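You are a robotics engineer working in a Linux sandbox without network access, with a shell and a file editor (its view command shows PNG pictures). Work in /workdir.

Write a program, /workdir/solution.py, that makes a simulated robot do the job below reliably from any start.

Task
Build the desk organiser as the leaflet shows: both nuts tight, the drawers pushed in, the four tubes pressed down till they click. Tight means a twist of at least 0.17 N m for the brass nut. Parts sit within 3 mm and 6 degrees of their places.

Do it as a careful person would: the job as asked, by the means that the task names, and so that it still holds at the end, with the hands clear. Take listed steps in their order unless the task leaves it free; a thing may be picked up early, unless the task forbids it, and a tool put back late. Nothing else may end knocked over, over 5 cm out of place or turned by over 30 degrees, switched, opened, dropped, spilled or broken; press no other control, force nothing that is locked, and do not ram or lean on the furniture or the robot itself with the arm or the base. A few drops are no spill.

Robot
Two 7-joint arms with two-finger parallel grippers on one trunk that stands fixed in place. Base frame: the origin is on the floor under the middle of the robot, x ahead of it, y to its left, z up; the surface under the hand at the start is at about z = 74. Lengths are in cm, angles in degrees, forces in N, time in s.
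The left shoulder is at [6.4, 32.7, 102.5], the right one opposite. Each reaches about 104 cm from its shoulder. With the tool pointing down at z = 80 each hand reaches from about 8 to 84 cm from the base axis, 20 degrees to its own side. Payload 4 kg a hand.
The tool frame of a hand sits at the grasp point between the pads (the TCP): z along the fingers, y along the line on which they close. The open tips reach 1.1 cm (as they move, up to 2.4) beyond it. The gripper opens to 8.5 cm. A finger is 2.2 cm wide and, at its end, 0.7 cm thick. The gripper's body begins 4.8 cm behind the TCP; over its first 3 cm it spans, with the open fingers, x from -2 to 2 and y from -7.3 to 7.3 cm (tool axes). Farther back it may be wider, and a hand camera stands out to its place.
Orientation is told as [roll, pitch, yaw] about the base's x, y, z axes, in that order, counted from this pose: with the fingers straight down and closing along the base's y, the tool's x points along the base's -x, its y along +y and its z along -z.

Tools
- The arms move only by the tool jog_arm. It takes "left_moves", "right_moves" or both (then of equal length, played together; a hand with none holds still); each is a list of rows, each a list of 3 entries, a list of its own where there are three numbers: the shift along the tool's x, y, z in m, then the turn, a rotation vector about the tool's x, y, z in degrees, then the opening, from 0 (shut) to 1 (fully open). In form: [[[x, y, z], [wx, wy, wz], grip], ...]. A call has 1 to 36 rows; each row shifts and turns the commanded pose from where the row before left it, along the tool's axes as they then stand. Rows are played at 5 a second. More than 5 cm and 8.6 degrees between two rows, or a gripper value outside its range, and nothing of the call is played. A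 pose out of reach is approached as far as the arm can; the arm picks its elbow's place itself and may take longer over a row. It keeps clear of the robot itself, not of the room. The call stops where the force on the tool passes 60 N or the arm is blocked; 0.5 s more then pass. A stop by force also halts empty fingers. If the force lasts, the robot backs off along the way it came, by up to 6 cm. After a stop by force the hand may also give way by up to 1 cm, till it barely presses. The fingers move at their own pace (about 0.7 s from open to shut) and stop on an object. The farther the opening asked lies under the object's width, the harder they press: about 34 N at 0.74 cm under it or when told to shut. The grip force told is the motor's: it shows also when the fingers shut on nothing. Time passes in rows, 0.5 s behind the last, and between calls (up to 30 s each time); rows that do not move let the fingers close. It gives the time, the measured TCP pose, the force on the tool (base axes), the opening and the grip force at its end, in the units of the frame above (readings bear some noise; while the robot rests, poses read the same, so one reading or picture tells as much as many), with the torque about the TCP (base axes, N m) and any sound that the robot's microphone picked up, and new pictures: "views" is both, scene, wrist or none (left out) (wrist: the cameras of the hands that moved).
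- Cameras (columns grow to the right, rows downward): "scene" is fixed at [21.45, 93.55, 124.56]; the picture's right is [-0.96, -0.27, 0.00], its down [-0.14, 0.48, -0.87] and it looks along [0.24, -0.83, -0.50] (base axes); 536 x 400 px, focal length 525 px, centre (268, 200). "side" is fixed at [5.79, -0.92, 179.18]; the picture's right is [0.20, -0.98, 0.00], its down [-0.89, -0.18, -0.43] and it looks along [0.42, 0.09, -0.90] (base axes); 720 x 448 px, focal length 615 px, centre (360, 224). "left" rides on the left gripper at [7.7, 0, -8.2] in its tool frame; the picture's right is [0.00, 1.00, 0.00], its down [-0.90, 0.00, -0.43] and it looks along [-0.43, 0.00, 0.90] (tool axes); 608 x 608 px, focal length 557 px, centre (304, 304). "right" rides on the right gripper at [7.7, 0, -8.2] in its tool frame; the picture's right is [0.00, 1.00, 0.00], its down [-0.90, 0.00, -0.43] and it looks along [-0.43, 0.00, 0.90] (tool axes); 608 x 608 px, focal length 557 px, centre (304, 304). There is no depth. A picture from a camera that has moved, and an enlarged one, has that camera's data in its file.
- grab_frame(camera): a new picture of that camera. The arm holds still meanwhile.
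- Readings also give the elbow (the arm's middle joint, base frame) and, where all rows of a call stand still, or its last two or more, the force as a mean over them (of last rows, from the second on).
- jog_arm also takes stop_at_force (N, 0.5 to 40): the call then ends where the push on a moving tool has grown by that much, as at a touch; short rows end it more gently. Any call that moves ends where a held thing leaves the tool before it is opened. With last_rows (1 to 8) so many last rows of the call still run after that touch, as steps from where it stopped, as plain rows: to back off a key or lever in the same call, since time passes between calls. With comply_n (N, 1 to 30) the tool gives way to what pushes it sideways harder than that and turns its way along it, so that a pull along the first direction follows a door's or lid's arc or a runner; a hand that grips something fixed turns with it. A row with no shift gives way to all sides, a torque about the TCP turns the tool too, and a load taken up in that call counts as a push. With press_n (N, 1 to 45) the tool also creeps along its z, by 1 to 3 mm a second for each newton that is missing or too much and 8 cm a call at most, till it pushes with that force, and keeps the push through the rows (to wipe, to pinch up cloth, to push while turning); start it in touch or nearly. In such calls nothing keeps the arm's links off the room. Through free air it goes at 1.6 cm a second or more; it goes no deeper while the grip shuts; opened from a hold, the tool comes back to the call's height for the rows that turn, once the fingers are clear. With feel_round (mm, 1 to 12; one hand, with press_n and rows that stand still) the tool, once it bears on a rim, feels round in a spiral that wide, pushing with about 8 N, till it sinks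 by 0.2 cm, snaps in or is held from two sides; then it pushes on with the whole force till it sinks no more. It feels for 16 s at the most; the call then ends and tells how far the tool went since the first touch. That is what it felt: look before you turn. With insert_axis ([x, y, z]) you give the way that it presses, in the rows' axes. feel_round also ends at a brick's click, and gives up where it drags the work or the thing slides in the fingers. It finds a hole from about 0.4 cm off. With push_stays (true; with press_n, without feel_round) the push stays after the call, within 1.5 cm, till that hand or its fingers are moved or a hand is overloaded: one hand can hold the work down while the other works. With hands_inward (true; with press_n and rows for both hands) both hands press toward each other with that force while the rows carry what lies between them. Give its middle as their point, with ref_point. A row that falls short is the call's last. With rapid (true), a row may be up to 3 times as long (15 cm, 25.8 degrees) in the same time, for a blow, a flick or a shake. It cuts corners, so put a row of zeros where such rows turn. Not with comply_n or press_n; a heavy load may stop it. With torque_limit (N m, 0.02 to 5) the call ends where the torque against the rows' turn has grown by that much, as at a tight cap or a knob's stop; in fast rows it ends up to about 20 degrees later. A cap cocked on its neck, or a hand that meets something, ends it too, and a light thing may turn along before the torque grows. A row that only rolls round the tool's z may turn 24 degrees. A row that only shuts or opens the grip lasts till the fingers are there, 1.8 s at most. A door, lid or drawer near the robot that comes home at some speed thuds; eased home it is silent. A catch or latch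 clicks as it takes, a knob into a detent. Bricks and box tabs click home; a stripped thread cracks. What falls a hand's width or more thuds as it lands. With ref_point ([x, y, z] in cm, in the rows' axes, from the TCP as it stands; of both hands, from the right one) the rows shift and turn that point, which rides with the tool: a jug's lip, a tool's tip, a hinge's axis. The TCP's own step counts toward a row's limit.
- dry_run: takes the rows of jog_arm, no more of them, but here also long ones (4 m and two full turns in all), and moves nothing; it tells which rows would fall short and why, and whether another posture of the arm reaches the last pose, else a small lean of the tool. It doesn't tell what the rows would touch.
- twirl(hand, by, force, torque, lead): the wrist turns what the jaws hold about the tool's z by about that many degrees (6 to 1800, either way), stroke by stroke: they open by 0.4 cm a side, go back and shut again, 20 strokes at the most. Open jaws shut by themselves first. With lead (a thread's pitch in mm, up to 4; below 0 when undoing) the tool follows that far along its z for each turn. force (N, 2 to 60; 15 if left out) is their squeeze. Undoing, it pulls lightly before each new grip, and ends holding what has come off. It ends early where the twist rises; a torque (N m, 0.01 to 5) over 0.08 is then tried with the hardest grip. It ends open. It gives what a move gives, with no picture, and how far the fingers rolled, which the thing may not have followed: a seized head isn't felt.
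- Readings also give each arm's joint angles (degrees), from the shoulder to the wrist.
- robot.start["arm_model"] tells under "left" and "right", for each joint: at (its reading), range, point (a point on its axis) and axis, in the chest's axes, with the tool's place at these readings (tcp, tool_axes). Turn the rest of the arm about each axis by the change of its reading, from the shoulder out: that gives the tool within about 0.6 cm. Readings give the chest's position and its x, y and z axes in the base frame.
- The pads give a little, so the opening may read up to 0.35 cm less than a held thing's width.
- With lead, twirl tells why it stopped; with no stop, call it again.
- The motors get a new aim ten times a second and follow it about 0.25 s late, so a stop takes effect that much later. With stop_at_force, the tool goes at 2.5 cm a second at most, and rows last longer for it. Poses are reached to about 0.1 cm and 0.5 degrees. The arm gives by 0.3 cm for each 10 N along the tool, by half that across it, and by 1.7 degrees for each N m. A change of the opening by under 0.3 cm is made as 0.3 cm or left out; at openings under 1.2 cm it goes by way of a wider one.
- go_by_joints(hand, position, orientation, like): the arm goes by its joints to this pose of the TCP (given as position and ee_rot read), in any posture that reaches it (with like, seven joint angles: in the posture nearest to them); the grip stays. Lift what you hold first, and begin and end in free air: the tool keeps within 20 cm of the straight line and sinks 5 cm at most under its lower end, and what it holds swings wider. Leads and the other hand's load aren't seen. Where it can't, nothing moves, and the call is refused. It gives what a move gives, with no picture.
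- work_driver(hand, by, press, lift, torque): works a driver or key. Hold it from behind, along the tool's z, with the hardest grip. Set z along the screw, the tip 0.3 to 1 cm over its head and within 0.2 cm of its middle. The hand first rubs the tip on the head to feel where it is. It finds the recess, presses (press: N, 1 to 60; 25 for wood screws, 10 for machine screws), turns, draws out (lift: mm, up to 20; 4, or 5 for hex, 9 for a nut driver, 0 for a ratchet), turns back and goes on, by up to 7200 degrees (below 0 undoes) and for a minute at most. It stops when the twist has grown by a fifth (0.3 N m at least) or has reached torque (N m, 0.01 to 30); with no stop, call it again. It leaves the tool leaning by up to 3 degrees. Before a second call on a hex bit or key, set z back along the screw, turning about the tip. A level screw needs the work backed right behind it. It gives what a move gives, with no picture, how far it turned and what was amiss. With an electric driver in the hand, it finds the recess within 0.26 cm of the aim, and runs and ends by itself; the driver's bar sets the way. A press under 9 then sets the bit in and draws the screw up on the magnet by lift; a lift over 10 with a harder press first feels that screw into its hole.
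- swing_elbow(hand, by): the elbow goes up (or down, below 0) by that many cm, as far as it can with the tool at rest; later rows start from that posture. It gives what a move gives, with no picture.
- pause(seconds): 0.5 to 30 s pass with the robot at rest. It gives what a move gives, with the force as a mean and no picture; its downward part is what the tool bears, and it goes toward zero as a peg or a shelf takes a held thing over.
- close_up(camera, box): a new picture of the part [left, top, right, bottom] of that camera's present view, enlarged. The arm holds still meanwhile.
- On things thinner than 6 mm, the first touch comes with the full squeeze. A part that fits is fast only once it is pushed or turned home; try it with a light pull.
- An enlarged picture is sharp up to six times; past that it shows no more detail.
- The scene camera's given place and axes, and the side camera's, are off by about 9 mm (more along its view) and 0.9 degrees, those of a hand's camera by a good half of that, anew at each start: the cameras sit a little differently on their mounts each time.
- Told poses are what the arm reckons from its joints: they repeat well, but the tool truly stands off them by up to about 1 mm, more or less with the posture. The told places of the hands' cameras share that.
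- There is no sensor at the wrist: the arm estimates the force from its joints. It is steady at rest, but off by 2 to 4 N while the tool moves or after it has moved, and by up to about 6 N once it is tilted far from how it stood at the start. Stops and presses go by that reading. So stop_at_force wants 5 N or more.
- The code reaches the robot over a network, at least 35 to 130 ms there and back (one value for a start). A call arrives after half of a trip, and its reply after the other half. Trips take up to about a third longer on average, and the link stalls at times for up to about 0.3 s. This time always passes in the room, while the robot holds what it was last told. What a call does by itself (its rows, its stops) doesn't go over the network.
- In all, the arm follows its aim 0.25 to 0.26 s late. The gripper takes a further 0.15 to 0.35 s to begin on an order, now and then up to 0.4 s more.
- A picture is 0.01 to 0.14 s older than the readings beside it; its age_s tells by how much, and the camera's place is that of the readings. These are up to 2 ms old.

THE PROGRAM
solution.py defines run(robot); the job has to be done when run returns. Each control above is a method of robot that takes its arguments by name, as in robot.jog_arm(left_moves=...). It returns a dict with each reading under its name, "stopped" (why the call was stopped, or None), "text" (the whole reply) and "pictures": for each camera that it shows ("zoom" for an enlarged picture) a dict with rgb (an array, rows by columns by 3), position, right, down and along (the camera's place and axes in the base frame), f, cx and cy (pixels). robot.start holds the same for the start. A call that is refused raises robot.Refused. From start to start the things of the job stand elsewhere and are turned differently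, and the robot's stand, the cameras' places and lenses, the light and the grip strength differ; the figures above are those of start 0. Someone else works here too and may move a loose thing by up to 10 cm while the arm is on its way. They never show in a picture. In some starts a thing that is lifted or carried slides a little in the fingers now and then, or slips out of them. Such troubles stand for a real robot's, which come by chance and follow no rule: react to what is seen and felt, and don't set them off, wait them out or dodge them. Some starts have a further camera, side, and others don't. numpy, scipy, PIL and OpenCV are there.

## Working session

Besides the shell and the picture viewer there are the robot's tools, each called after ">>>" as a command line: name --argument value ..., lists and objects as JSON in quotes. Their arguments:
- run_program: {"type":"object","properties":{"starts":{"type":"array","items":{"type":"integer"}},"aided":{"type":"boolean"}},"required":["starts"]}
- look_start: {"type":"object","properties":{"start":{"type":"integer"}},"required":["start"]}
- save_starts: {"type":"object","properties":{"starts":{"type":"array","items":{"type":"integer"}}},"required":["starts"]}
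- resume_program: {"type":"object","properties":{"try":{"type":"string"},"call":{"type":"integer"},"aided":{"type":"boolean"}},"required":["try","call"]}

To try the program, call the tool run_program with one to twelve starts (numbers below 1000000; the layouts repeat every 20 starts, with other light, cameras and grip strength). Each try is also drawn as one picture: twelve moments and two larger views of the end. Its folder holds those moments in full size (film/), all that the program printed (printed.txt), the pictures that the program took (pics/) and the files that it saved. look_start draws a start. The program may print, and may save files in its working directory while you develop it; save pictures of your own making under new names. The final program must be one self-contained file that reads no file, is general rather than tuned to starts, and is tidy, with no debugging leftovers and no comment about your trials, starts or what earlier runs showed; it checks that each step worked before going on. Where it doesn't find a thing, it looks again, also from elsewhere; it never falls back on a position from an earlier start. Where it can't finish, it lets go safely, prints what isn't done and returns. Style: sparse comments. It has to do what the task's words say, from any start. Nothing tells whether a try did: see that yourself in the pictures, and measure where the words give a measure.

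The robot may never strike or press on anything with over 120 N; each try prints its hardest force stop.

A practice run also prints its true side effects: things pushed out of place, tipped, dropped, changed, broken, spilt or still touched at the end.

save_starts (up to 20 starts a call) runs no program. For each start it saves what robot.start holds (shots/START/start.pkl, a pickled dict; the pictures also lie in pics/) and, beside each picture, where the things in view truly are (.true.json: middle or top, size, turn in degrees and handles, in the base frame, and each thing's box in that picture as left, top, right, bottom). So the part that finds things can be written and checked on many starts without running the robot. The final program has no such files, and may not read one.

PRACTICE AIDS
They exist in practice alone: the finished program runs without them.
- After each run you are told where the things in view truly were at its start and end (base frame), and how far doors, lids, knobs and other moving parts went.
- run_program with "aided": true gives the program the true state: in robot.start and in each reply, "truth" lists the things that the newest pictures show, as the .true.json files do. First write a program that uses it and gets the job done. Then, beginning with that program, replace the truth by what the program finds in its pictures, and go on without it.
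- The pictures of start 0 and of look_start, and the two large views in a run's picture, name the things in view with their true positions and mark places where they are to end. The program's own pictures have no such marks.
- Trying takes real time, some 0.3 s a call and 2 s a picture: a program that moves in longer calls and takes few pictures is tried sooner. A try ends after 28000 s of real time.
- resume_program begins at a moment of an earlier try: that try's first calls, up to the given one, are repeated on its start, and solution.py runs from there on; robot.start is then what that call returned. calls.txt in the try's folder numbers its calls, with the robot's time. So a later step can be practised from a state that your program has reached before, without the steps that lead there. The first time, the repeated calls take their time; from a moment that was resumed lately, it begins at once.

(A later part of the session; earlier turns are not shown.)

View /workdir/tmp/a.png

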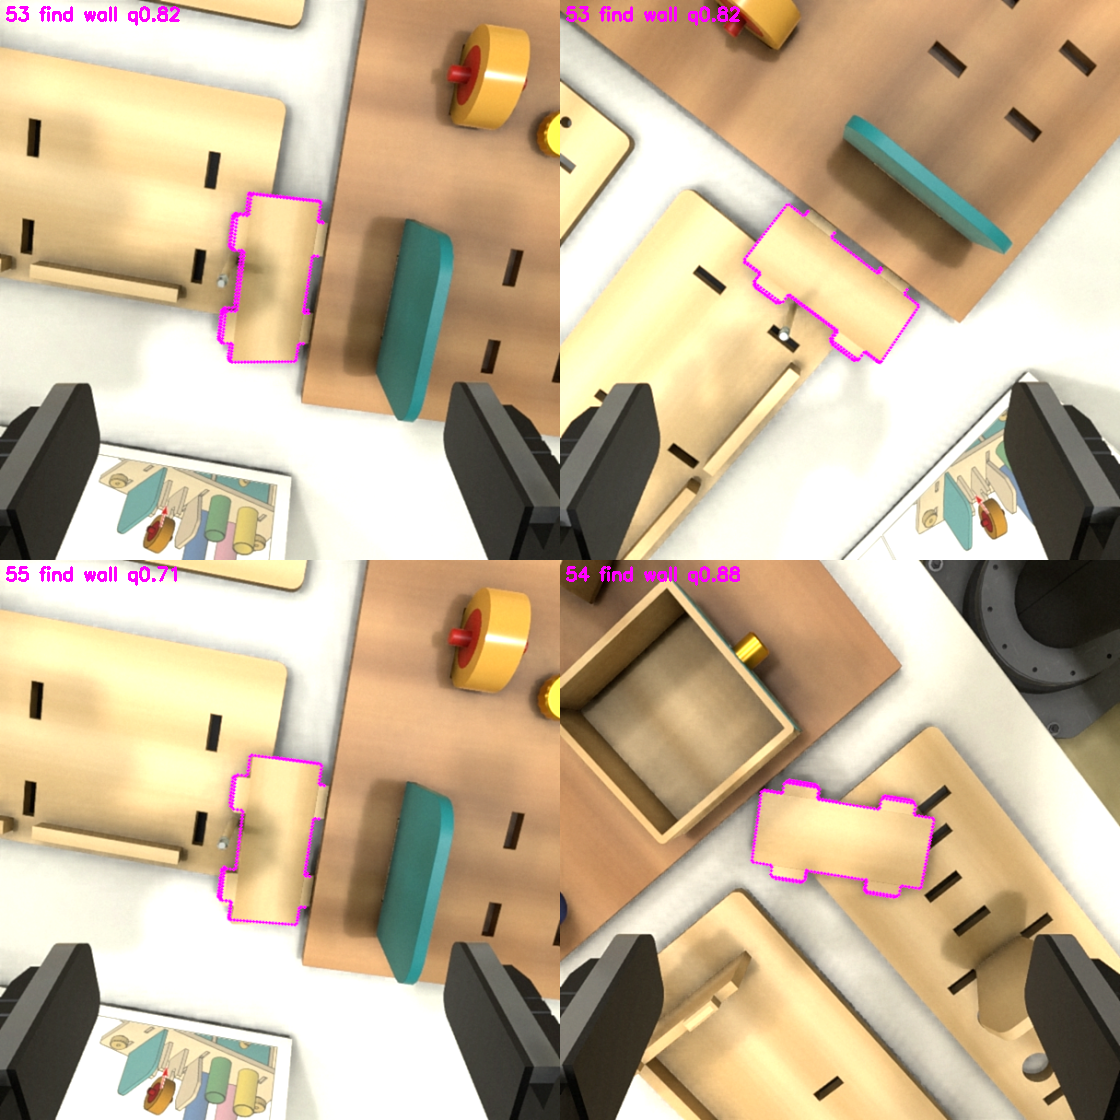

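```bash
cd /workdir && cat src/d_parts.py
```

```text
ALONG_X = np.array([Y, Z, X]).T
ALONG_Y = np.array([X, Z, -Y]).T


def oblong(x0, x1, y0, y1):
    return np.array([[x0, y0], [x1, y0], [x1, y1], [x0, y1]], float)


def circle(radius, x=0.0, y=0.0, n=32):
    a = np.arange(n) * 2 * np.pi / n
    return np.c_[x + radius * np.cos(a), y + radius * np.sin(a)]


def rounded(x0, x1, y0, y1, r):
    arcs = circle(r, n=24)[np.arange(25) % 24]
    centres = [(x1 - r, y1 - r), (x0 + r, y1 - r), (x0 + r, y0 + r), (x1 - r, y0 + r)]
    return np.vstack([arcs[6 * i:6 * i + 7] + c for i, c in enumerate(centres)])


def mirrored(half):
    return np.array(half + [(-x, y) for x, y in half[::-1]], float)


def walk(outline, spacing):
    """Points along a closed outline, with the direction and the number of the side at each."""
    sides = np.roll(outline, -1, 0) - outline
    lengths = np.linalg.norm(sides, axis=1)
    n = max(int(lengths.sum() / spacing), 12)
    s = (np.arange(n) + 0.5) * lengths.sum() / n
    i = np.searchsorted(np.cumsum(lengths), s)
    return outline[i] + unit(sides[i]) * (s - np.cumsum(lengths)[i] + lengths[i])[:, None], unit(sides[i]), i


def lifted(points, z):
    return np.c_[points, np.full(len(points), z)]


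class Prism:
    """A convex outline drawn out from low to high along the third of the axes."""

    def __init__(self, outline, low, high, paint="wood", axes=np.eye(3), sharp=True):
        self.outline = cv2.convexHull(np.float32(outline))[:, 0].astype(float)
        self.low, self.high, self.paint, self.axes, self.sharp = low, high, paint, axes, sharp
        sides = unit(np.roll(self.outline, -1, 0) - self.outline)
        self.flanks = lifted(np.c_[sides[:, 1], -sides[:, 0]], 0)
        self.normals = np.vstack([self.flanks, Z, -Z]) @ axes.T
        self.offsets = np.r_[(self.flanks[:, :2] * self.outline).sum(1), high, -low]
        self.corners = np.vstack([lifted(self.outline, low), lifted(self.outline, high)]) @ axes.T

    def distance(self, points):
        return (points @ self.normals.T - self.offsets).max(1)

    def hides(self, eye, points, margin):
        rate = (points - eye) @ self.normals.T
        room = self.offsets + margin - self.normals @ eye
        t = room / np.where(abs(rate) < 1e-9, 1e-9, rate)
        enter, leave = np.where(rate < 0, t, 0).max(1), np.where(rate >= 0, t, 1).min(1)
        return enter < leave

    def edges(self, spacing):
        """Rows of point, direction, the normals of both faces, and kind (1: an outline, 2: a hole's rim, 3: a crease)."""
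        points, along, i = walk(self.outline, spacing)
        rows = [np.c_[lifted(points, z), lifted(along, 0), self.flanks[i], np.tile(n, (len(i), 1)), 0 * i]
                for z, n in ((self.low, -Z), (self.high, Z))]
        count = max(1, int((self.high - self.low) / spacing))
        for corner, a, b in zip(self.outline, self.flanks, np.roll(self.flanks, 1, 0)):
            rows.append([np.r_[corner, z, Z, a, b, a @ b > 0.88]
                         for z in self.low + (np.arange(count) + 0.5) / count * (self.high - self.low)])
        rows = np.vstack(rows)
        return np.c_[(rows[:, :12].reshape(-1, 3) @ self.axes.T).reshape(-1, 12), rows[:, 12]]

    def skin(self, spacing):
        """Rows of point and normal on the faces."""
        def ticks(a, b):
            n = max(1, round((b - a) / spacing))
            return a + (np.arange(n) + 0.5) / n * (b - a)

        points, _, i = walk(self.outline, spacing)
        rows = [np.c_[lifted(points, z), self.flanks[i]] for z in ticks(self.low, self.high)]
        grid = np.array(list(itertools.product(*map(ticks, self.outline.min(0), self.outline.max(0)))))
        grid = grid[(grid @ self.flanks[:, :2].T - self.offsets[:-2]).max(1) < -0.05]
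        rows += [np.c_[lifted(grid, z), np.tile(n, (len(grid), 1))] for z, n in ((self.low, -Z), (self.high, Z))]
        return (np.vstack(rows).reshape(-1, 3) @ self.axes.T).reshape(-1, 6)


def box(x0, x1, y0, y1, z0, z1, paint="wood", sharp=True):
    return Prism(oblong(x0, x1, y0, y1), z0, z1, paint, sharp=sharp)


def plate(outline, paint="wood"):
    return Prism(outline, -0.3, 0.3, paint, ALONG_Y)


class Shape:
    """Prisms with holes (outline, height, facing), sampled for edges and colours."""

    def __init__(self, prisms, holes=(), spacing=0.25, grain=0.6, creases=False):
        self.prisms, self.members = prisms, [(self, Pose())]
        self.corners = np.vstack([p.corners for p in prisms])
        self.low, self.high = self.corners.min(0), self.corners.max(0)
        self.middle = (self.low + self.high) / 2
        self.radius = np.linalg.norm(self.corners - self.middle, axis=1).max()
        edges, skin, self.paints = [np.zeros((0, 13))], [], []
        for prism in prisms:
            others = [p for p in prisms if p is not prism]
            if prism.sharp:
                e = prism.edges(spacing)
                across = 0.03 * (e[:, 6:9] - e[:, 9:12]) * (1 - e[:, 12:])
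                edges.append(e[(clearance(others, e[:, :3] + across) > -0.005)
                               & (clearance(others, e[:, :3] - across) > -0.005)])
                for flank, end in ((e[:, 6:9], e[:, 9:12]), (e[:, 9:12], e[:, 6:9])) if creases else ():
                    inner = ((clearance(others, e[:, :3] + 0.03 * (flank + end)) < 0) & (e[:, 12] == 0)
                             & (clearance(others, e[:, :3] + 0.03 * (flank - end)) > 0))
                    edges.append(np.c_[e[:, :6], flank, -end, 0 * e[:, 12] + 3][inner])
            s = prism.skin(grain)
            s = s[clearance(others, s[:, :3] + 0.03 * s[:, 3:]) > 0]
            for outline, _, _ in holes:
                if prism.paint == "wood":
                    s = s[Prism(outline, -99, 99).distance(s[:, :3]) > 0.15]
            skin.append(s)
            self.paints += [prism.paint] * len(s)
        for outline, z, facing in holes:
            points, along, i = walk(outline, spacing / 1.5)
            inward = lifted(np.c_[-along[:, 1], along[:, 0]], 0)
            edges.append(np.c_[lifted(points, z), lifted(along, 0), inward, np.tile(facing * Z, (len(i), 1)), 0 * i + 2])
        self.edges, self.skin, self.paints = np.vstack(edges), np.vstack(skin), np.array(self.paints)
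        self.hull = np.vstack([self.skin[:, :3], self.corners] + [p.edges(grain)[:, :3] for p in prisms if len(p.outline) < 9])

    def distance(self, points, horizon):
        near = points[((points > self.low - horizon) & (points < self.high + horizon)).all(1)]
        return float(clearance(self.prisms, near).min(initial=horizon))


class Assembly:
    """Several (shape, pose) that move as one; only those shown are sampled, but all hide what is behind them."""

    def __init__(self, shown, others):
        def placed(rows, pose, n):
            turned = (rows[:, 3:n].reshape(-1, 3) @ pose.R.T).reshape(len(rows), -1)
            return np.c_[pose @ rows[:, :3], turned, rows[:, n:]]

        self.edges = np.vstack([placed(s.edges, pose, 12) for s, pose in shown])
        self.skin = np.vstack([placed(s.skin, pose, 6) for s, pose in shown])
        self.paints = np.concatenate([s.paints for s, _ in shown])
        self.members, self.middle, self.radius = shown + others, shown[0][0].middle, shown[0][0].radius


def room_between(a, pose_a, b, pose_b, horizon=1.5):
    """About how far apart two shapes are, up to the horizon."""
    d = pose_a.inv @ pose_b
    if norm(d @ b.middle - np.clip(d @ b.middle, a.low, a.high)) > b.radius + horizon:
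        return horizon
    return min(a.distance(d @ b.hull, horizon), b.distance(d.inv @ a.hull, horizon))


def clearance(prisms, points):
    return np.min([p.distance(points) for p in prisms], axis=0) if prisms else np.full(len(points), 99.0)


def slot(x, y, length):
    return oblong(x - length / 2 - 0.02, x + length / 2 + 0.02, y - 0.32, y + 0.32)


def tab(x, length, root, way):
    shank, tip = sorted((root, root + 0.66 * way)), sorted((root + 0.66 * way, root + 0.8 * way))
    return [box(x - length / 2, x + length / 2, -0.3, 0.3, *shank),
            box(x - length / 2 + 0.14, x + length / 2 - 0.14, -0.16, 0.16, *tip)]


def tube(length, paint):
    return Shape([Prism(circle(1.5), 0, length, paint), Prism(circle(1.0), -0.66, 0, paint),
                  Prism(circle(0.86), -0.8, -0.66, paint)], [(circle(1.32), length, 1)])


# Frames: x to the back, y to the left, z up from the face that the part rests on when built in.
BOARD_TOP, FLOOR_TOP, WALL_HEIGHT, DECK_THICKNESS, ROD_TOP = 1.3, 1.3, 4.2, 0.9, 7.3
DECK_TOP = FLOOR_TOP + WALL_HEIGHT + DECK_THICKNESS
WALL_SLOTS = [slot(x, y, 2.0) for x in (-2.8, 2.8) for y in (-10, 0, 10)]
KNOB = vec(-5.79, 0, 2.18)
RODS = [(2.0, 11.9), (2.0, -11.9)]
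TUBE_HOLES = {"green": (-2.7, 3.0), "yellow": (-2.7, 7.7), "blue": (2.7, 3.0), "pink": (2.7, 7.7)}
TUBE_LENGTHS = {"green": 6.0, "yellow": 6.0, "blue": 9.0, "pink": 9.0}
SHAPES = {
    "floor": Shape([Prism(rounded(-7.2, 5.5, -13.5, 13.5, 0.6), 0.15, FLOOR_TOP),
                    box(4.05, 4.85, 0.8, 9.2, FLOOR_TOP, 2.5), box(4.05, 4.85, -9.2, -0.8, FLOOR_TOP, 2.5)]
                   + [Prism(circle(0.25, *rod, n=8), FLOOR_TOP, ROD_TOP, "steel", sharp=False) for rod in RODS],
                   [(s, FLOOR_TOP, 1) for s in WALL_SLOTS], spacing=0.4, grain=1.2),
    "deck": Shape([Prism(rounded(-5.5, 5.5, -13.5, 13.5, 0.6), 0, DECK_THICKNESS),
                   plate(mirrored([(1.58, 0.9), (2.95, 5.9), (2.95, 6.15), (2.42, 7.45), (2.15, 7.78), (1.75, 7.9)]))],
                  [(s, DECK_THICKNESS, 1) for s in WALL_SLOTS + [slot(0, -2.8, 2.4), slot(0, -5.6, 2.4), slot(0, -8.2, 5.0)]
                   + [circle(1.025, *h) for h in TUBE_HOLES.values()] + [circle(0.32, *r) for r in RODS]],
                  spacing=0.4, grain=1.2),
    "wall": Shape([box(-5, 5, -0.3, 0.3, 0, WALL_HEIGHT)]
                  + [p for x in (-2.8, 2.8) for p in tab(x, 2.0, 0, -1) + tab(x, 2.0, WALL_HEIGHT, 1)], spacing=0.2),
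    "cheek": Shape([plate(mirrored([(2.2, 0), (2.0, 2.68)]))] + tab(0, 2.4, 0, -1)
                   + [plate(vec((2.0, 2.68), (1.7, 4.4), (0.9, 4.4), (0.45, 3.6), (0.45, 2.68)) * (s, 1)) for s in (1, -1)],
                   spacing=0.12, grain=0.45),
    "divider": Shape([plate(mirrored([(4.8, 0), (4.8, 5.5), (4.73, 6.02), (4.45, 6.6), (3.98, 7.08), (3.4, 7.4), (2.8, 7.5)]),
                            "teal")] + tab(0, 5.0, 0, -1), spacing=0.2),
    "reel": Shape([Prism(circle(2.4, n=48), -0.95, 0.95, "tape", ALONG_Y), Prism(circle(1.44), -0.96, 0.96, "red", ALONG_Y),
                   Prism(circle(0.4, n=16), -1.95, 1.95, "red", ALONG_Y)], spacing=0.2, grain=0.45),
    "nut": Shape([Prism(circle(1.24), 0.5, 1.31, "brass"), Prism(circle(1.16), 1.31, 1.4, "brass"),
                  Prism(circle(0.9), 0.38, 0.5, "brass", sharp=False), Prism(circle(0.63, n=24), 0, 0.38, "brass")],
                 [(circle(0.27), 1.4, 1), (circle(0.37), 0, -1)], spacing=0.15, grain=0.35),
    "drawer": Shape([box(-4.47, 4.47, -4.53, 4.53, 0.03, 0.42), box(-4.47, -4.08, -4.53, 4.53, 0.42, 3.9),
                     box(4.08, 4.47, -4.53, 4.53, 0.42, 3.9), box(-4.08, 4.08, -4.53, -4.14, 0.42, 3.9),
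                     box(-4.08, 4.08, 4.14, 4.53, 0.42, 3.9), box(-4.51, -4.47, -4.53, 4.53, 0.03, 3.9, "teal"),
                     Prism(circle(0.69, 0, KNOB[2], 24), KNOB[0], -4.51, "brass", ALONG_X)], grain=0.7, creases=True),
    "board": Shape([box(-15, 15, -11.65, 11.65, 0, BOARD_TOP, "board")], spacing=0.7, grain=1.8),
    "leaflet": Shape([Prism(vec((0, 0), (16, 0), (16, 40), (10, 40)), -35, 20.5, axes=ALONG_Y, sharp=False)], grain=5),
    **{colour: tube(length, colour) for colour, length in TUBE_LENGTHS.items()},
}


def tip_reach(opening):
    return float(np.interp(opening, (0, 2, 4, 6, 8.5), (2.4, 2.36, 2.2, 1.85, 1.1)))


@functools.lru_cache(maxsize=None)
def _gripper(opening):
    h, tip = opening / 2, tip_reach(opening)
    knuckle = (6.4 + 0.6 * min(opening / 4, 1), -7.4 - opening / 8.5)
    prisms = [box(-2, 2, -2.4, 2.4, -7, -4.7, sharp=False), Prism(circle(4.3, n=12), -14.5, -7, sharp=False),
              Prism(circle(4.8, n=12), -36, -14.5, sharp=False), box(-5.8, -3, -2, 2, -14, -7.2, sharp=False),
              Prism(vec((3, -10.5), (6.2, -7.2), (9.8, -8.9), (8.3, -12.2), (3, -13.5)), -2.3, 2.3, axes=ALONG_Y, sharp=False)]
    for side in (1, -1):
        for half_width, outline in (
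                (1.1, [(h, tip), (h + 0.7, tip), (h + 0.7, tip - 3.75), (h, tip - 3.75)]),
                (0.75, [(h + 0.7, tip - 0.6), (h + 1.15, tip - 0.6), (h + 1.35, tip - 1.2), (h + 1.35, tip - 3.75),
                        (h + 0.7, tip - 3.75)]),
                (1.45, [(h + 0.1, tip - 3.75), (h + 1.35, tip - 3.75), (h + 2.85, tip - 4.3), knuckle, (knuckle[0], -9.5),
                        (2.4, -9.5), (min(h, 2.4), -6)]),
                (2.0, [(h + 0.1, tip - 4.2), (h + 1.4, tip - 4.2), (2.4, -9), (0.6, -9)])):
            prisms.append(Prism(np.array(outline) * (side, 1), -half_width, half_width, axes=ALONG_X, sharp=False))
    shape = Shape(prisms, grain=0.5)
    cells = np.where(shape.hull[:, 2:] > -3, 0.35, np.where(shape.hull[:, 2:] > -14, 1.0, 2.2))
    shape.hull = shape.hull[np.unique(np.c_[np.round(shape.hull / cells), cells], axis=0, return_index=True)[1]]
    return shape


def gripper(opening):
    return _gripper(round(float(opening) * 5) / 5)
```

```bash
cd /workdir && cat src/e_vision.py; sed -n 1,200p src/a_math.py | grep -E "^(def|class|    def|[A-Z])"
```

```text
# Each paint is a stretch in (log red/green, log green/blue) with the table as white, and a width.
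PAINTS = {
    "table": ((-0.01, -0.02), (0.04, 0.07), 0.04), "wood": ((0.10, 0.18), (0.26, 0.48), 0.03),
    "board": ((0.21, 0.18), (0.33, 0.38), 0.025), "tape": ((0.25, 0.58), (0.34, 0.9), 0.05),
    "brass": ((0.14, 0.7), (0.38, 1.25), 0.13), "yellow": ((0.22, 0.85), (0.26, 1.9), 0.08),
    "red": ((0.65, 0.2), (1.2, 0.15), 0.15), "pink": ((0.42, -0.05), (0.72, -0.2), 0.1),
    "blue": ((0.0, -0.26), (-0.6, -0.75), 0.13), "teal": ((-0.2, 0.12), (-1.0, 0.0), 0.1),
    "green": ((-0.2, 0.45), (-0.7, 1.0), 0.16),
}
TONES = np.float32([[0.35, 0.5, 0.15], [1.2, -1.2, 0], [0.35, 0.35, -0.7]])
DIRECTIONS = 8


def white_of(pictures):
    pixels = np.vstack([cv2.resize(np.float32(rgb), None, fx=0.25, fy=0.25, interpolation=cv2.INTER_AREA).reshape(-1, 3)
                        for rgb in pictures]) + 1
    grey = pixels[(pixels.max(1) < 1.3 * pixels.min(1)) & (pixels.max(1) < 252)]
    if len(grey) < 200:
        return vec(135, 132, 120)
    return np.median(grey[grey[:, 1] >= np.percentile(grey[:, 1], 60)], axis=0)


class View:
    """A picture from a hand camera, with the tool pose at which it was taken."""

    def __init__(self, picture, tcp, mount, opening, white=None):
        axes = Rotation.from_matrix(np.array([picture["right"], picture["down"], picture["along"]]).T).as_matrix()
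        self.tool = Pose(tcp, axes @ CAMERA.R.T)
        self.camera = self.tool @ mount
        self.f, self.centre = picture["f"], vec(picture["cx"], picture["cy"]) - 0.5
        self.rgb, self.fingers = np.asarray(picture["rgb"]), gripper(opening)
        self.white = white_of([self.rgb]) if white is None else white
        self.size = vec(*self.rgb.shape[1::-1])
        self.smooth = cv2.GaussianBlur(np.float32(self.rgb), (0, 0), 0.8) + 12
        self.paints = {}

    def project(self, points):
        q = (points - self.camera.p) @ self.camera.R
        return q[..., :2] / np.maximum(q[..., 2:], 0.5) * self.f + self.centre

    def on_level(self, pixels, z):
        pixels = np.atleast_2d(pixels)
        rays = lifted((pixels - self.centre) / self.f, 1) @ self.camera.R.T
        return self.camera.p + rays * ((z - self.camera.p[2]) / np.minimum(rays[:, 2:], -0.05))

    def inside(self, pixels, border=3):
        return ((pixels > border) & (pixels < self.size - 1 - border)).all(-1)

    def scale(self, point):
        return self.f / max(norm(point - self.camera.p), 1.0)

    def blind(self):
        """The fingers and the picture's border."""
        mask = np.ones(self.rgb.shape[:2], np.uint8)
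        mask[2:-2, 2:-2] = 0
        for prism in self.fingers.prisms[5:]:
            cv2.fillConvexPoly(mask, cv2.convexHull(np.int32(self.project(self.tool @ prism.corners))), 1)
        return cv2.dilate(mask, np.ones((5, 5), np.uint8)) > 0

    def chroma(self):
        logs = np.log(cv2.GaussianBlur(np.float32(self.rgb), (0, 0), 1.1) / np.float32(self.white) + 0.06)
        return logs[..., :2] - logs[..., 1:]

    def paint(self, name):
        """How well each pixel matches the paint, from 0 to 1."""
        if name not in self.paints:
            a, b, width = map(np.float32, PAINTS[name])
            d = self.chroma - a
            d -= np.clip(d @ (b - a) / ((b - a) @ (b - a)), 0, 1)[..., None] * (b - a)
            match = 1 / (1 + ((d * d).sum(2) / (1.7 * width) ** 2) ** 3)
            if name == "brass":
                glare = (self.smooth[..., 1] > 1.55 * self.white[1]) & (self.chroma[..., 1] > 0.08) & (self.chroma[..., 0] < 0.1)
                match = np.maximum(match, np.float32(0.8) * glare)
            self.paints[name] = np.where(self.blind, np.float32(0.5), match)
        return self.paints[name]

    def edge_gaps(self):
        """For each direction, the distance from each pixel to the next edge that runs across it."""
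        tones = cv2.transform(np.log(self.smooth), TONES)
        dx, dy = (cv2.Sobel(tones, -1, *d, scale=0.125) for d in ((1, 0), (0, 1)))
        xx, yy, xy = (dx * dx).sum(2), (dy * dy).sum(2), (dx * dy).sum(2)
        way = 0.5 * np.arctan2(2 * xy, xx - yy)
        size = np.sqrt(np.hypot(2 * xy, xx - yy))
        low = max(0.018, 2.5 * float(np.median(size)))
        edges = cv2.Canny(*(np.int16(1000 * size * f(way)) for f in (np.cos, np.sin)), 1000 * low, 1800 * low, L2gradient=True)
        edges = (edges > 0) & ~self.blind
        return np.array([cv2.distanceTransform(np.uint8(~(edges & (abs(wrap(way / np.pi * DIRECTIONS - k, DIRECTIONS)) < 0.95))),
                                               cv2.DIST_L2, 3) for k in range(DIRECTIONS)])

    def cells(self, pixels):
        column, row = np.moveaxis(np.clip(pixels + 0.5, 0, self.size - 1).astype(int), -1, 0)
        return row, column

    def unhidden(self, points, blockers):
        """Which points are in the picture and not behind the fingers or the (shape, pose, margin) blockers."""
        seen = self.inside(self.project(points))
        for shape, pose, margin in [(self.fingers, self.tool, 0.06), *blockers]:
            eye, local = pose.inv @ self.camera.p, pose.inv @ points
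            if not seen.any():
                break
            if np.linalg.norm(np.cross(unit(local[seen] - eye), shape.middle - eye), axis=1).min() > shape.radius + 0.3:
                continue
            for prism in shape.prisms:
                if prism.distance(eye[None])[0] > 1.5:
                    seen[seen] = ~prism.hides(eye, local[seen], margin)
        return seen

    def visible_edges(self, shape, pose, blockers):
        e = shape.edges
        e = e[facing(e, unit(pose.inv @ self.camera.p - e[:, :3]))]
        return e[self.unhidden(pose @ e[:, :3], [*itself(shape, pose), *blockers])]

    def colour_match(self, shape, pose, blockers):
        """The paint of each visible point of the shape's faces, and how well the picture matches it."""
        s = shape.skin
        keep = ((unit(pose.inv @ self.camera.p - s[:, :3]) * s[:, 3:]).sum(1) > 0.25) & (shape.paints != "steel")
        keep[keep] = self.unhidden(pose @ s[keep, :3], [*itself(shape, pose), *blockers])
        return shape.paints[keep], self.match(shape.paints[keep], pose @ s[keep, :3])

    def match(self, paints, points):
        row, column = self.cells(self.project(points))
        match = np.zeros(row.shape)
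        for name in np.unique(paints):
            match[..., paints == name] = self.paint(name)[row[..., paints == name], column[..., paints == name]]
        return match

    def across(self, edges, pose):
        """Pixels of the edge points and the picture's directions across them (for a hole's rim: inward)."""
        points = pose @ edges[:, :3]
        pixels = self.project(points)
        along = unit(self.project(points + 0.01 * edges[:, 3:6] @ pose.R.T) - pixels)
        normals = np.c_[-along[:, 1], along[:, 0]]
        flip = ((self.project(points + 0.01 * edges[:, 6:9] @ pose.R.T) - pixels) * normals).sum(1) < 0
        return pixels, np.where(flip[:, None], -normals, normals)

    def find_edges(self, edges, pose, reach):
        """Looks across each edge point for the picture's edge: its pixel, the direction across it, and a weight."""
        pixels, normals = self.across(edges, pose)
        ticks = np.arange(-np.ceil(reach) - 2.5, np.ceil(reach) + 2.6, 0.5)
        along = np.c_[normals[:, 1], -normals[:, 0]]
        profile = 0
        for side in (-1.5, 0, 1.5):
            at = np.float32(pixels[:, None] + normals[:, None] * ticks[:, None] + side * along[:, None])
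            profile += cv2.remap(self.smooth, at[..., 0], at[..., 1], cv2.INTER_CUBIC, borderMode=cv2.BORDER_REPLICATE) / 3
        rise, level, ticks = profile[:, 2:] - profile[:, :-2], profile[:, 1:-1], ticks[1:-1]
        slope = (rise / level) @ TONES.T
        strength = np.linalg.norm(slope, axis=2) * np.where((edges[:, 12:] == 2) & (slope[..., 0] > 0), 0.4, 1)
        here = strength[:, 3:-3]
        merit = np.where((here >= strength[:, 2:-4]) & (here > strength[:, 4:-2]) & (here > 0.012),
                         np.sqrt(np.minimum(here, 0.15)) * np.exp(-(ticks[3:-3] / reach) ** 2), 0)
        row, best = np.arange(len(edges)), merit.argmax(1) + 3
        weights = (merit.max(1) > 0) * np.clip(strength[row, best] / 0.05, 0, 1)
        # Relative contrast peaks on an edge's dark side; the plain contrast gives its true place.
        near = rise[row[:, None], best[:, None] + np.arange(-3, 4)] / level[row, best][:, None]
        plain = ((near @ TONES.T) * slope[row, best][:, None]).sum(2)
        peak = plain[:, 1:-1].argmax(1) + 1
        a, b, c = (plain[row, peak + k] for k in (-1, 0, 1))
        shift = ticks[best + peak - 3] + np.clip(0.25 * (a - c) / np.minimum(a - 2 * b + c, -1e-9), -0.3, 0.3)
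        return pixels + normals * shift[:, None], normals, weights


def itself(shape, pose):
    return [(member, pose @ place, -0.025) for member, place in shape.members]


def facing(edges, to_eye):
    a, b, kind = (to_eye * edges[:, 6:9]).sum(-1), (to_eye * edges[:, 9:12]).sum(-1), edges[:, 12]
    return (np.choose(kind.astype(int), (np.maximum(a, b) > 0, a * b < 0, b > 0.2, np.minimum(a, b) > 0))
            & (abs((to_eye * edges[:, 3:6]).sum(-1)) < 0.97))


def spread(shifts, turns, frame=np.eye(3)):
    """Information matrix of a pose with these standard deviations along the frame's axes (cm, degrees)."""
    both = np.kron(np.eye(2), frame)
    return both @ np.diag(1 / np.r_[shifts, turns] ** 2) @ both.T


class Fit:
    """Pulls a shape's edges onto those in the pictures; the prior is an information matrix about centre."""

    def __init__(self, shape, pose, views, prior, blockers=(), reach=0.4, centre=None):
        self.shape, self.views, self.blockers = shape, views, blockers
        centre = centre or pose
        for k, share in enumerate((1, 1, 0.6, 0.4, 0.25, 0.15, 0.1, 0.1)):
            if k in (0, 2, 5):
                seen = [(view, view.visible_edges(shape, pose, blockers)) for view in views]
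                seen = [(view, edges) for view, edges in seen if len(edges) > 3]
            found = []
            for view, edges in seen:
                pixels = max(2.0, share * reach * view.scale(pose @ shape.middle))
                found.append((view, edges[:, :3], pixels, *view.find_edges(edges, pose, pixels)))
            for _ in range(3):
                information, pull, support = prior.copy(), prior @ pose.offset(centre), [np.zeros(1)]
                for view, local, pixels, targets, normals, weights in found:
                    q = view.camera.inv @ (pose @ local)
                    miss = ((targets - view.project(pose @ local)) * normals).sum(1)
                    grad = view.f / q[:, 2:] * np.c_[normals, -(normals * q[:, :2]).sum(1) / q[:, 2]] @ view.camera.R.T @ pose.R
                    J = np.c_[grad, np.radians(np.cross(local, grad))]
                    w = weights / (1 + (miss / (0.3 * pixels)) ** 2) ** 2 / max(1.0, 0.3 * pixels) ** 2 / max(1.0, len(miss) / 40)
                    information += J.T @ (J * w[:, None])
                    pull += J.T @ (w * miss)
                    support.append(np.minimum(weights * 2, 1) * (abs(miss) < max(1.2, 0.035 * view.scale(pose @ shape.middle))))
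                pose = pose.nudged(np.linalg.solve(information, pull))
        support = np.concatenate(support)
        self.pose, self.information, self.support, self.count = pose, information, float(support.mean()), len(support)

    def matches(self):
        return [np.concatenate(m) for m in zip(*(v.colour_match(self.shape, self.pose, self.blockers) for v in self.views))]

    @property
    def colour(self):
        paints, match = self.matches
        _, kind, counts = np.unique(paints, return_inverse=True, return_counts=True)
        weight = counts[kind] ** -0.5
        return float((match @ weight + 0.25) / (weight.sum() + 0.5))

    @property
    def marks(self):
        """How clearly the faces of a second colour show where they should, from -1 to 1."""
        paints, match = self.matches
        return float(np.tanh((2 * match[paints != self.shape.paints[0]] - 1).sum() / 10))

    @property
    def quality(self):
        return self.support * min(1.0, self.colour / 0.9) * self.count / (self.count + 4)


def some(rows, n):
    return np.random.default_rng(0).permutation(len(rows))[:n]


def colour_merit(view, shape, rows, R, p):
    """For many poses (R, p) at once: how well the faces' colours match."""
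    skin, paints = shape.skin[rows], shape.paints[rows]
    eye = np.einsum("nji,nj->ni", R, view.camera.p - p)
    weight = np.clip(unit(eye) @ skin[:, 3:].T, 0, 0.5) + 1e-4
    match = view.match(paints, skin[:, :3] @ R.transpose(0, 2, 1) + p[:, None])
    return (match * weight).sum(1) / weight.sum(1)


def edge_merit(view, shape, rows, R, p, slack):
    """For many poses at once: the share of the edges that have a picture's edge within the slack."""
    edges = shape.edges[rows]
    eye = np.einsum("nji,nj->ni", R, view.camera.p - p)
    n, m = np.nonzero(facing(edges, unit(eye[:, None] - edges[:, :3])))
    points = np.einsum("kij,kj->ki", R[n], edges[m, :3]) + p[n]
    pixels = view.project(points)
    along = view.project(points + 0.01 * np.einsum("kij,kj->ki", R[n], edges[m, 3:6])) - pixels
    way = np.round(np.arctan2(along[:, 0], -along[:, 1]) / np.pi * DIRECTIONS).astype(int) % DIRECTIONS
    row, column = view.cells(pixels)
    reach = np.maximum(slack * view.f / np.linalg.norm(eye, axis=1), 1.5)[n]
    match = np.where(view.blind[row, column], 0.35, 1 / (1 + (view.edge_gaps[way, row, column] / reach) ** 2))
    return np.bincount(n, match, len(p)) / (np.bincount(n, minlength=len(p)) + 1)


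def search(view, shape, rest, yaws, spots, step, most=4, loose=False):
    """The best-looking poses of a shape that rests as told, over the spots (its middle, on the support) and yaws."""
    rest = rest.shifted(-(rest @ shape.middle) * (1, 1, 0))
    spots = spots[view.inside(view.project(spots + rest @ shape.middle), 0)]
    skin = np.flatnonzero(((rest @ shape.skin[:, :3])[:, 2] > 0.05) & (shape.skin[:, 3:] @ rest.R[2] > -0.5)
                          & (shape.paints != "steel"))
    edges = np.flatnonzero((rest @ shape.edges[:, :3])[:, 2] > -0.05)
    skin, edges = skin[some(skin, 90)], edges[some(edges, 260)]
    present = np.max([view.paint(name) * ~view.blind for name in np.unique(shape.paints[skin])], axis=0)
    size = 2 * int(min(0.4 * shape.radius, 2.0) * view.scale(view.on_level(view.centre, 76)[0])) + 1
    spots = spots[cv2.blur(present, (size, size))[view.cells(view.project(spots + rest @ shape.middle))] > 0.12]
    if not len(spots):
        return []

    def poses(states):
        R = Rotation.from_euler("xyz", states[:, 3:], degrees=True).as_matrix()
        return R @ rest.R, states[:, :3] + R @ rest.p

    def best(states, n, faces, rims=0, slack=0.0):
        merit = []
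        for part in np.array_split(states, len(states) // 3000 + 1):
            R, p = poses(part)
            merit.append(np.minimum(colour_merit(view, shape, skin[:faces], R, p), 0.9)
                         * (edge_merit(view, shape, edges[:rims], R, p, slack) if rims else 1))
        merit = np.concatenate(merit)
        order = np.argsort(-merit)[:n]
        order = order[merit[order] > 0.55 * merit.max()]
        return states[order], merit[order]

    states = np.array([np.c_[spots, np.zeros((len(spots), 2)), np.full(len(spots), yaw)] for yaw in yaws]).reshape(-1, 6)
    states, _ = best(states, 30000, 20)
    states, _ = best(states, 2500, 20, 50, step)
    states, _ = best(states, 600, 60, 260, 0.7 * step)
    seeds = []
    for state in states:
        if len(seeds) < 3 * most and all(norm(state[:2] - s[:2]) > 2 * step or abs(wrap(state[5] - s[5])) > 30 for s in seeds):
            seeds.append(state)
    rng = np.random.default_rng(0)
    swing = np.degrees(1 / shape.radius)
    scatter = step * vec(1, 1, loose, loose * swing, loose * swing, swing * (len(yaws) > 1))
    found = []
    for state in seeds:
        for share in (0.7, 0.5, 0.35, 0.2) * (1 + loose):
            (state,), (merit,) = best(np.vstack([state, state + share * scatter * rng.normal(size=(40, 6))]),
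                                      1, 60, 260, share * step)
        R, p = poses(state[None])
        found.append((merit, Pose(p[0], R[0])))
    return sorted(found, key=lambda f: -f[0])[:2 * most]


def best_of(view, shape, pose, R, p, steps, blockers, slack, most=4):
    """Those of the poses (R, p) near a pose whose edges match best, and whose steps from it differ by more than one."""
    rows = np.flatnonzero(view.unhidden(pose @ shape.edges[:, :3], [*itself(shape, pose), *blockers]))
    merit = edge_merit(view, shape, rows[some(rows, 200)], R, p, slack)
    best = []
    for i in np.argsort(-merit)[:300]:
        if len(best) < most and all(norm(steps[i] - steps[k]) > 1 for k in best):
            best.append(i)
    return [Pose(p[i], R[i]) for i in best]


def slides(view, shape, pose, point, tool, blockers):
    """The best-looking poses of a held shape that has slid down between the pads, or turned there about the point."""
    steps = np.array([s for s in itertools.product(np.arange(-0.9, 1, 0.15), np.arange(0, 1.9, 0.15), np.arange(-24, 25, 3))
                      if abs(s[0]) < 0.2 + 0.6 * s[1]])
    R = Rotation.from_rotvec(np.outer(steps[:, 2], tool.R[:, 1]), degrees=True).as_matrix() @ pose.R
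    p = pose @ point + steps[:, :2] @ tool.R[:, ::2].T - R @ point
    return best_of(view, shape, pose, R, p, steps / (0.35, 0.35, 7), blockers, 0.1)


def shoves(view, shape, pose, blockers):
    """The best-looking poses of a shape that has been pushed a little way over the table."""
    point = view.on_level(view.centre, pose.p[2] + 4)[0]
    steps = np.array(list(itertools.product(np.arange(-1.4, 1.5, 0.2), np.arange(-1.4, 1.5, 0.2), np.arange(-7.5, 8, 1.5))))
    R = Rotation.from_rotvec(np.outer(steps[:, 2], Z), degrees=True).as_matrix()
    p = point + lifted(steps[:, :2], 0) + R @ (pose.p - point)
    return best_of(view, shape, pose, R @ pose.R, p, steps / (0.5, 0.5, 3.5), blockers, 0.12)
X, Y, Z = np.eye(3)
DOWN = np.diag([-1.0, 1.0, -1.0])
class Trouble(Exception):
class Dropped(Trouble):
class Blocked(Trouble):
class Lost(Trouble):
def vec(*values):
def norm(v):
def unit(v):
def turn(axis, degrees=1.0):
def turn_of(R):
def wrap(degrees, period=360.0):
def heading(v):
def angle(a, b):
def aligning(a, b):
class Pose:
    def __init__(self, p=(0, 0, 0), R=None):
    def __matmul__(self, other):
    def inv(self):
    def yaw(self):
    def tilt(self):
    def shifted(self, by):
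    def up(self, by):
    def at_height(self, z):
    def along(self, by):
    def nudged(self, d):
    def offset(self, other):
    def gap(self, other):
def flat(x, y, z, yaw=0.0):
def tool_pose(p, yaw=0.0, pitch=0.0):
def between(a, b, laps=0, step=4.5, degrees=8.0):
def through(poses, **limits):
```

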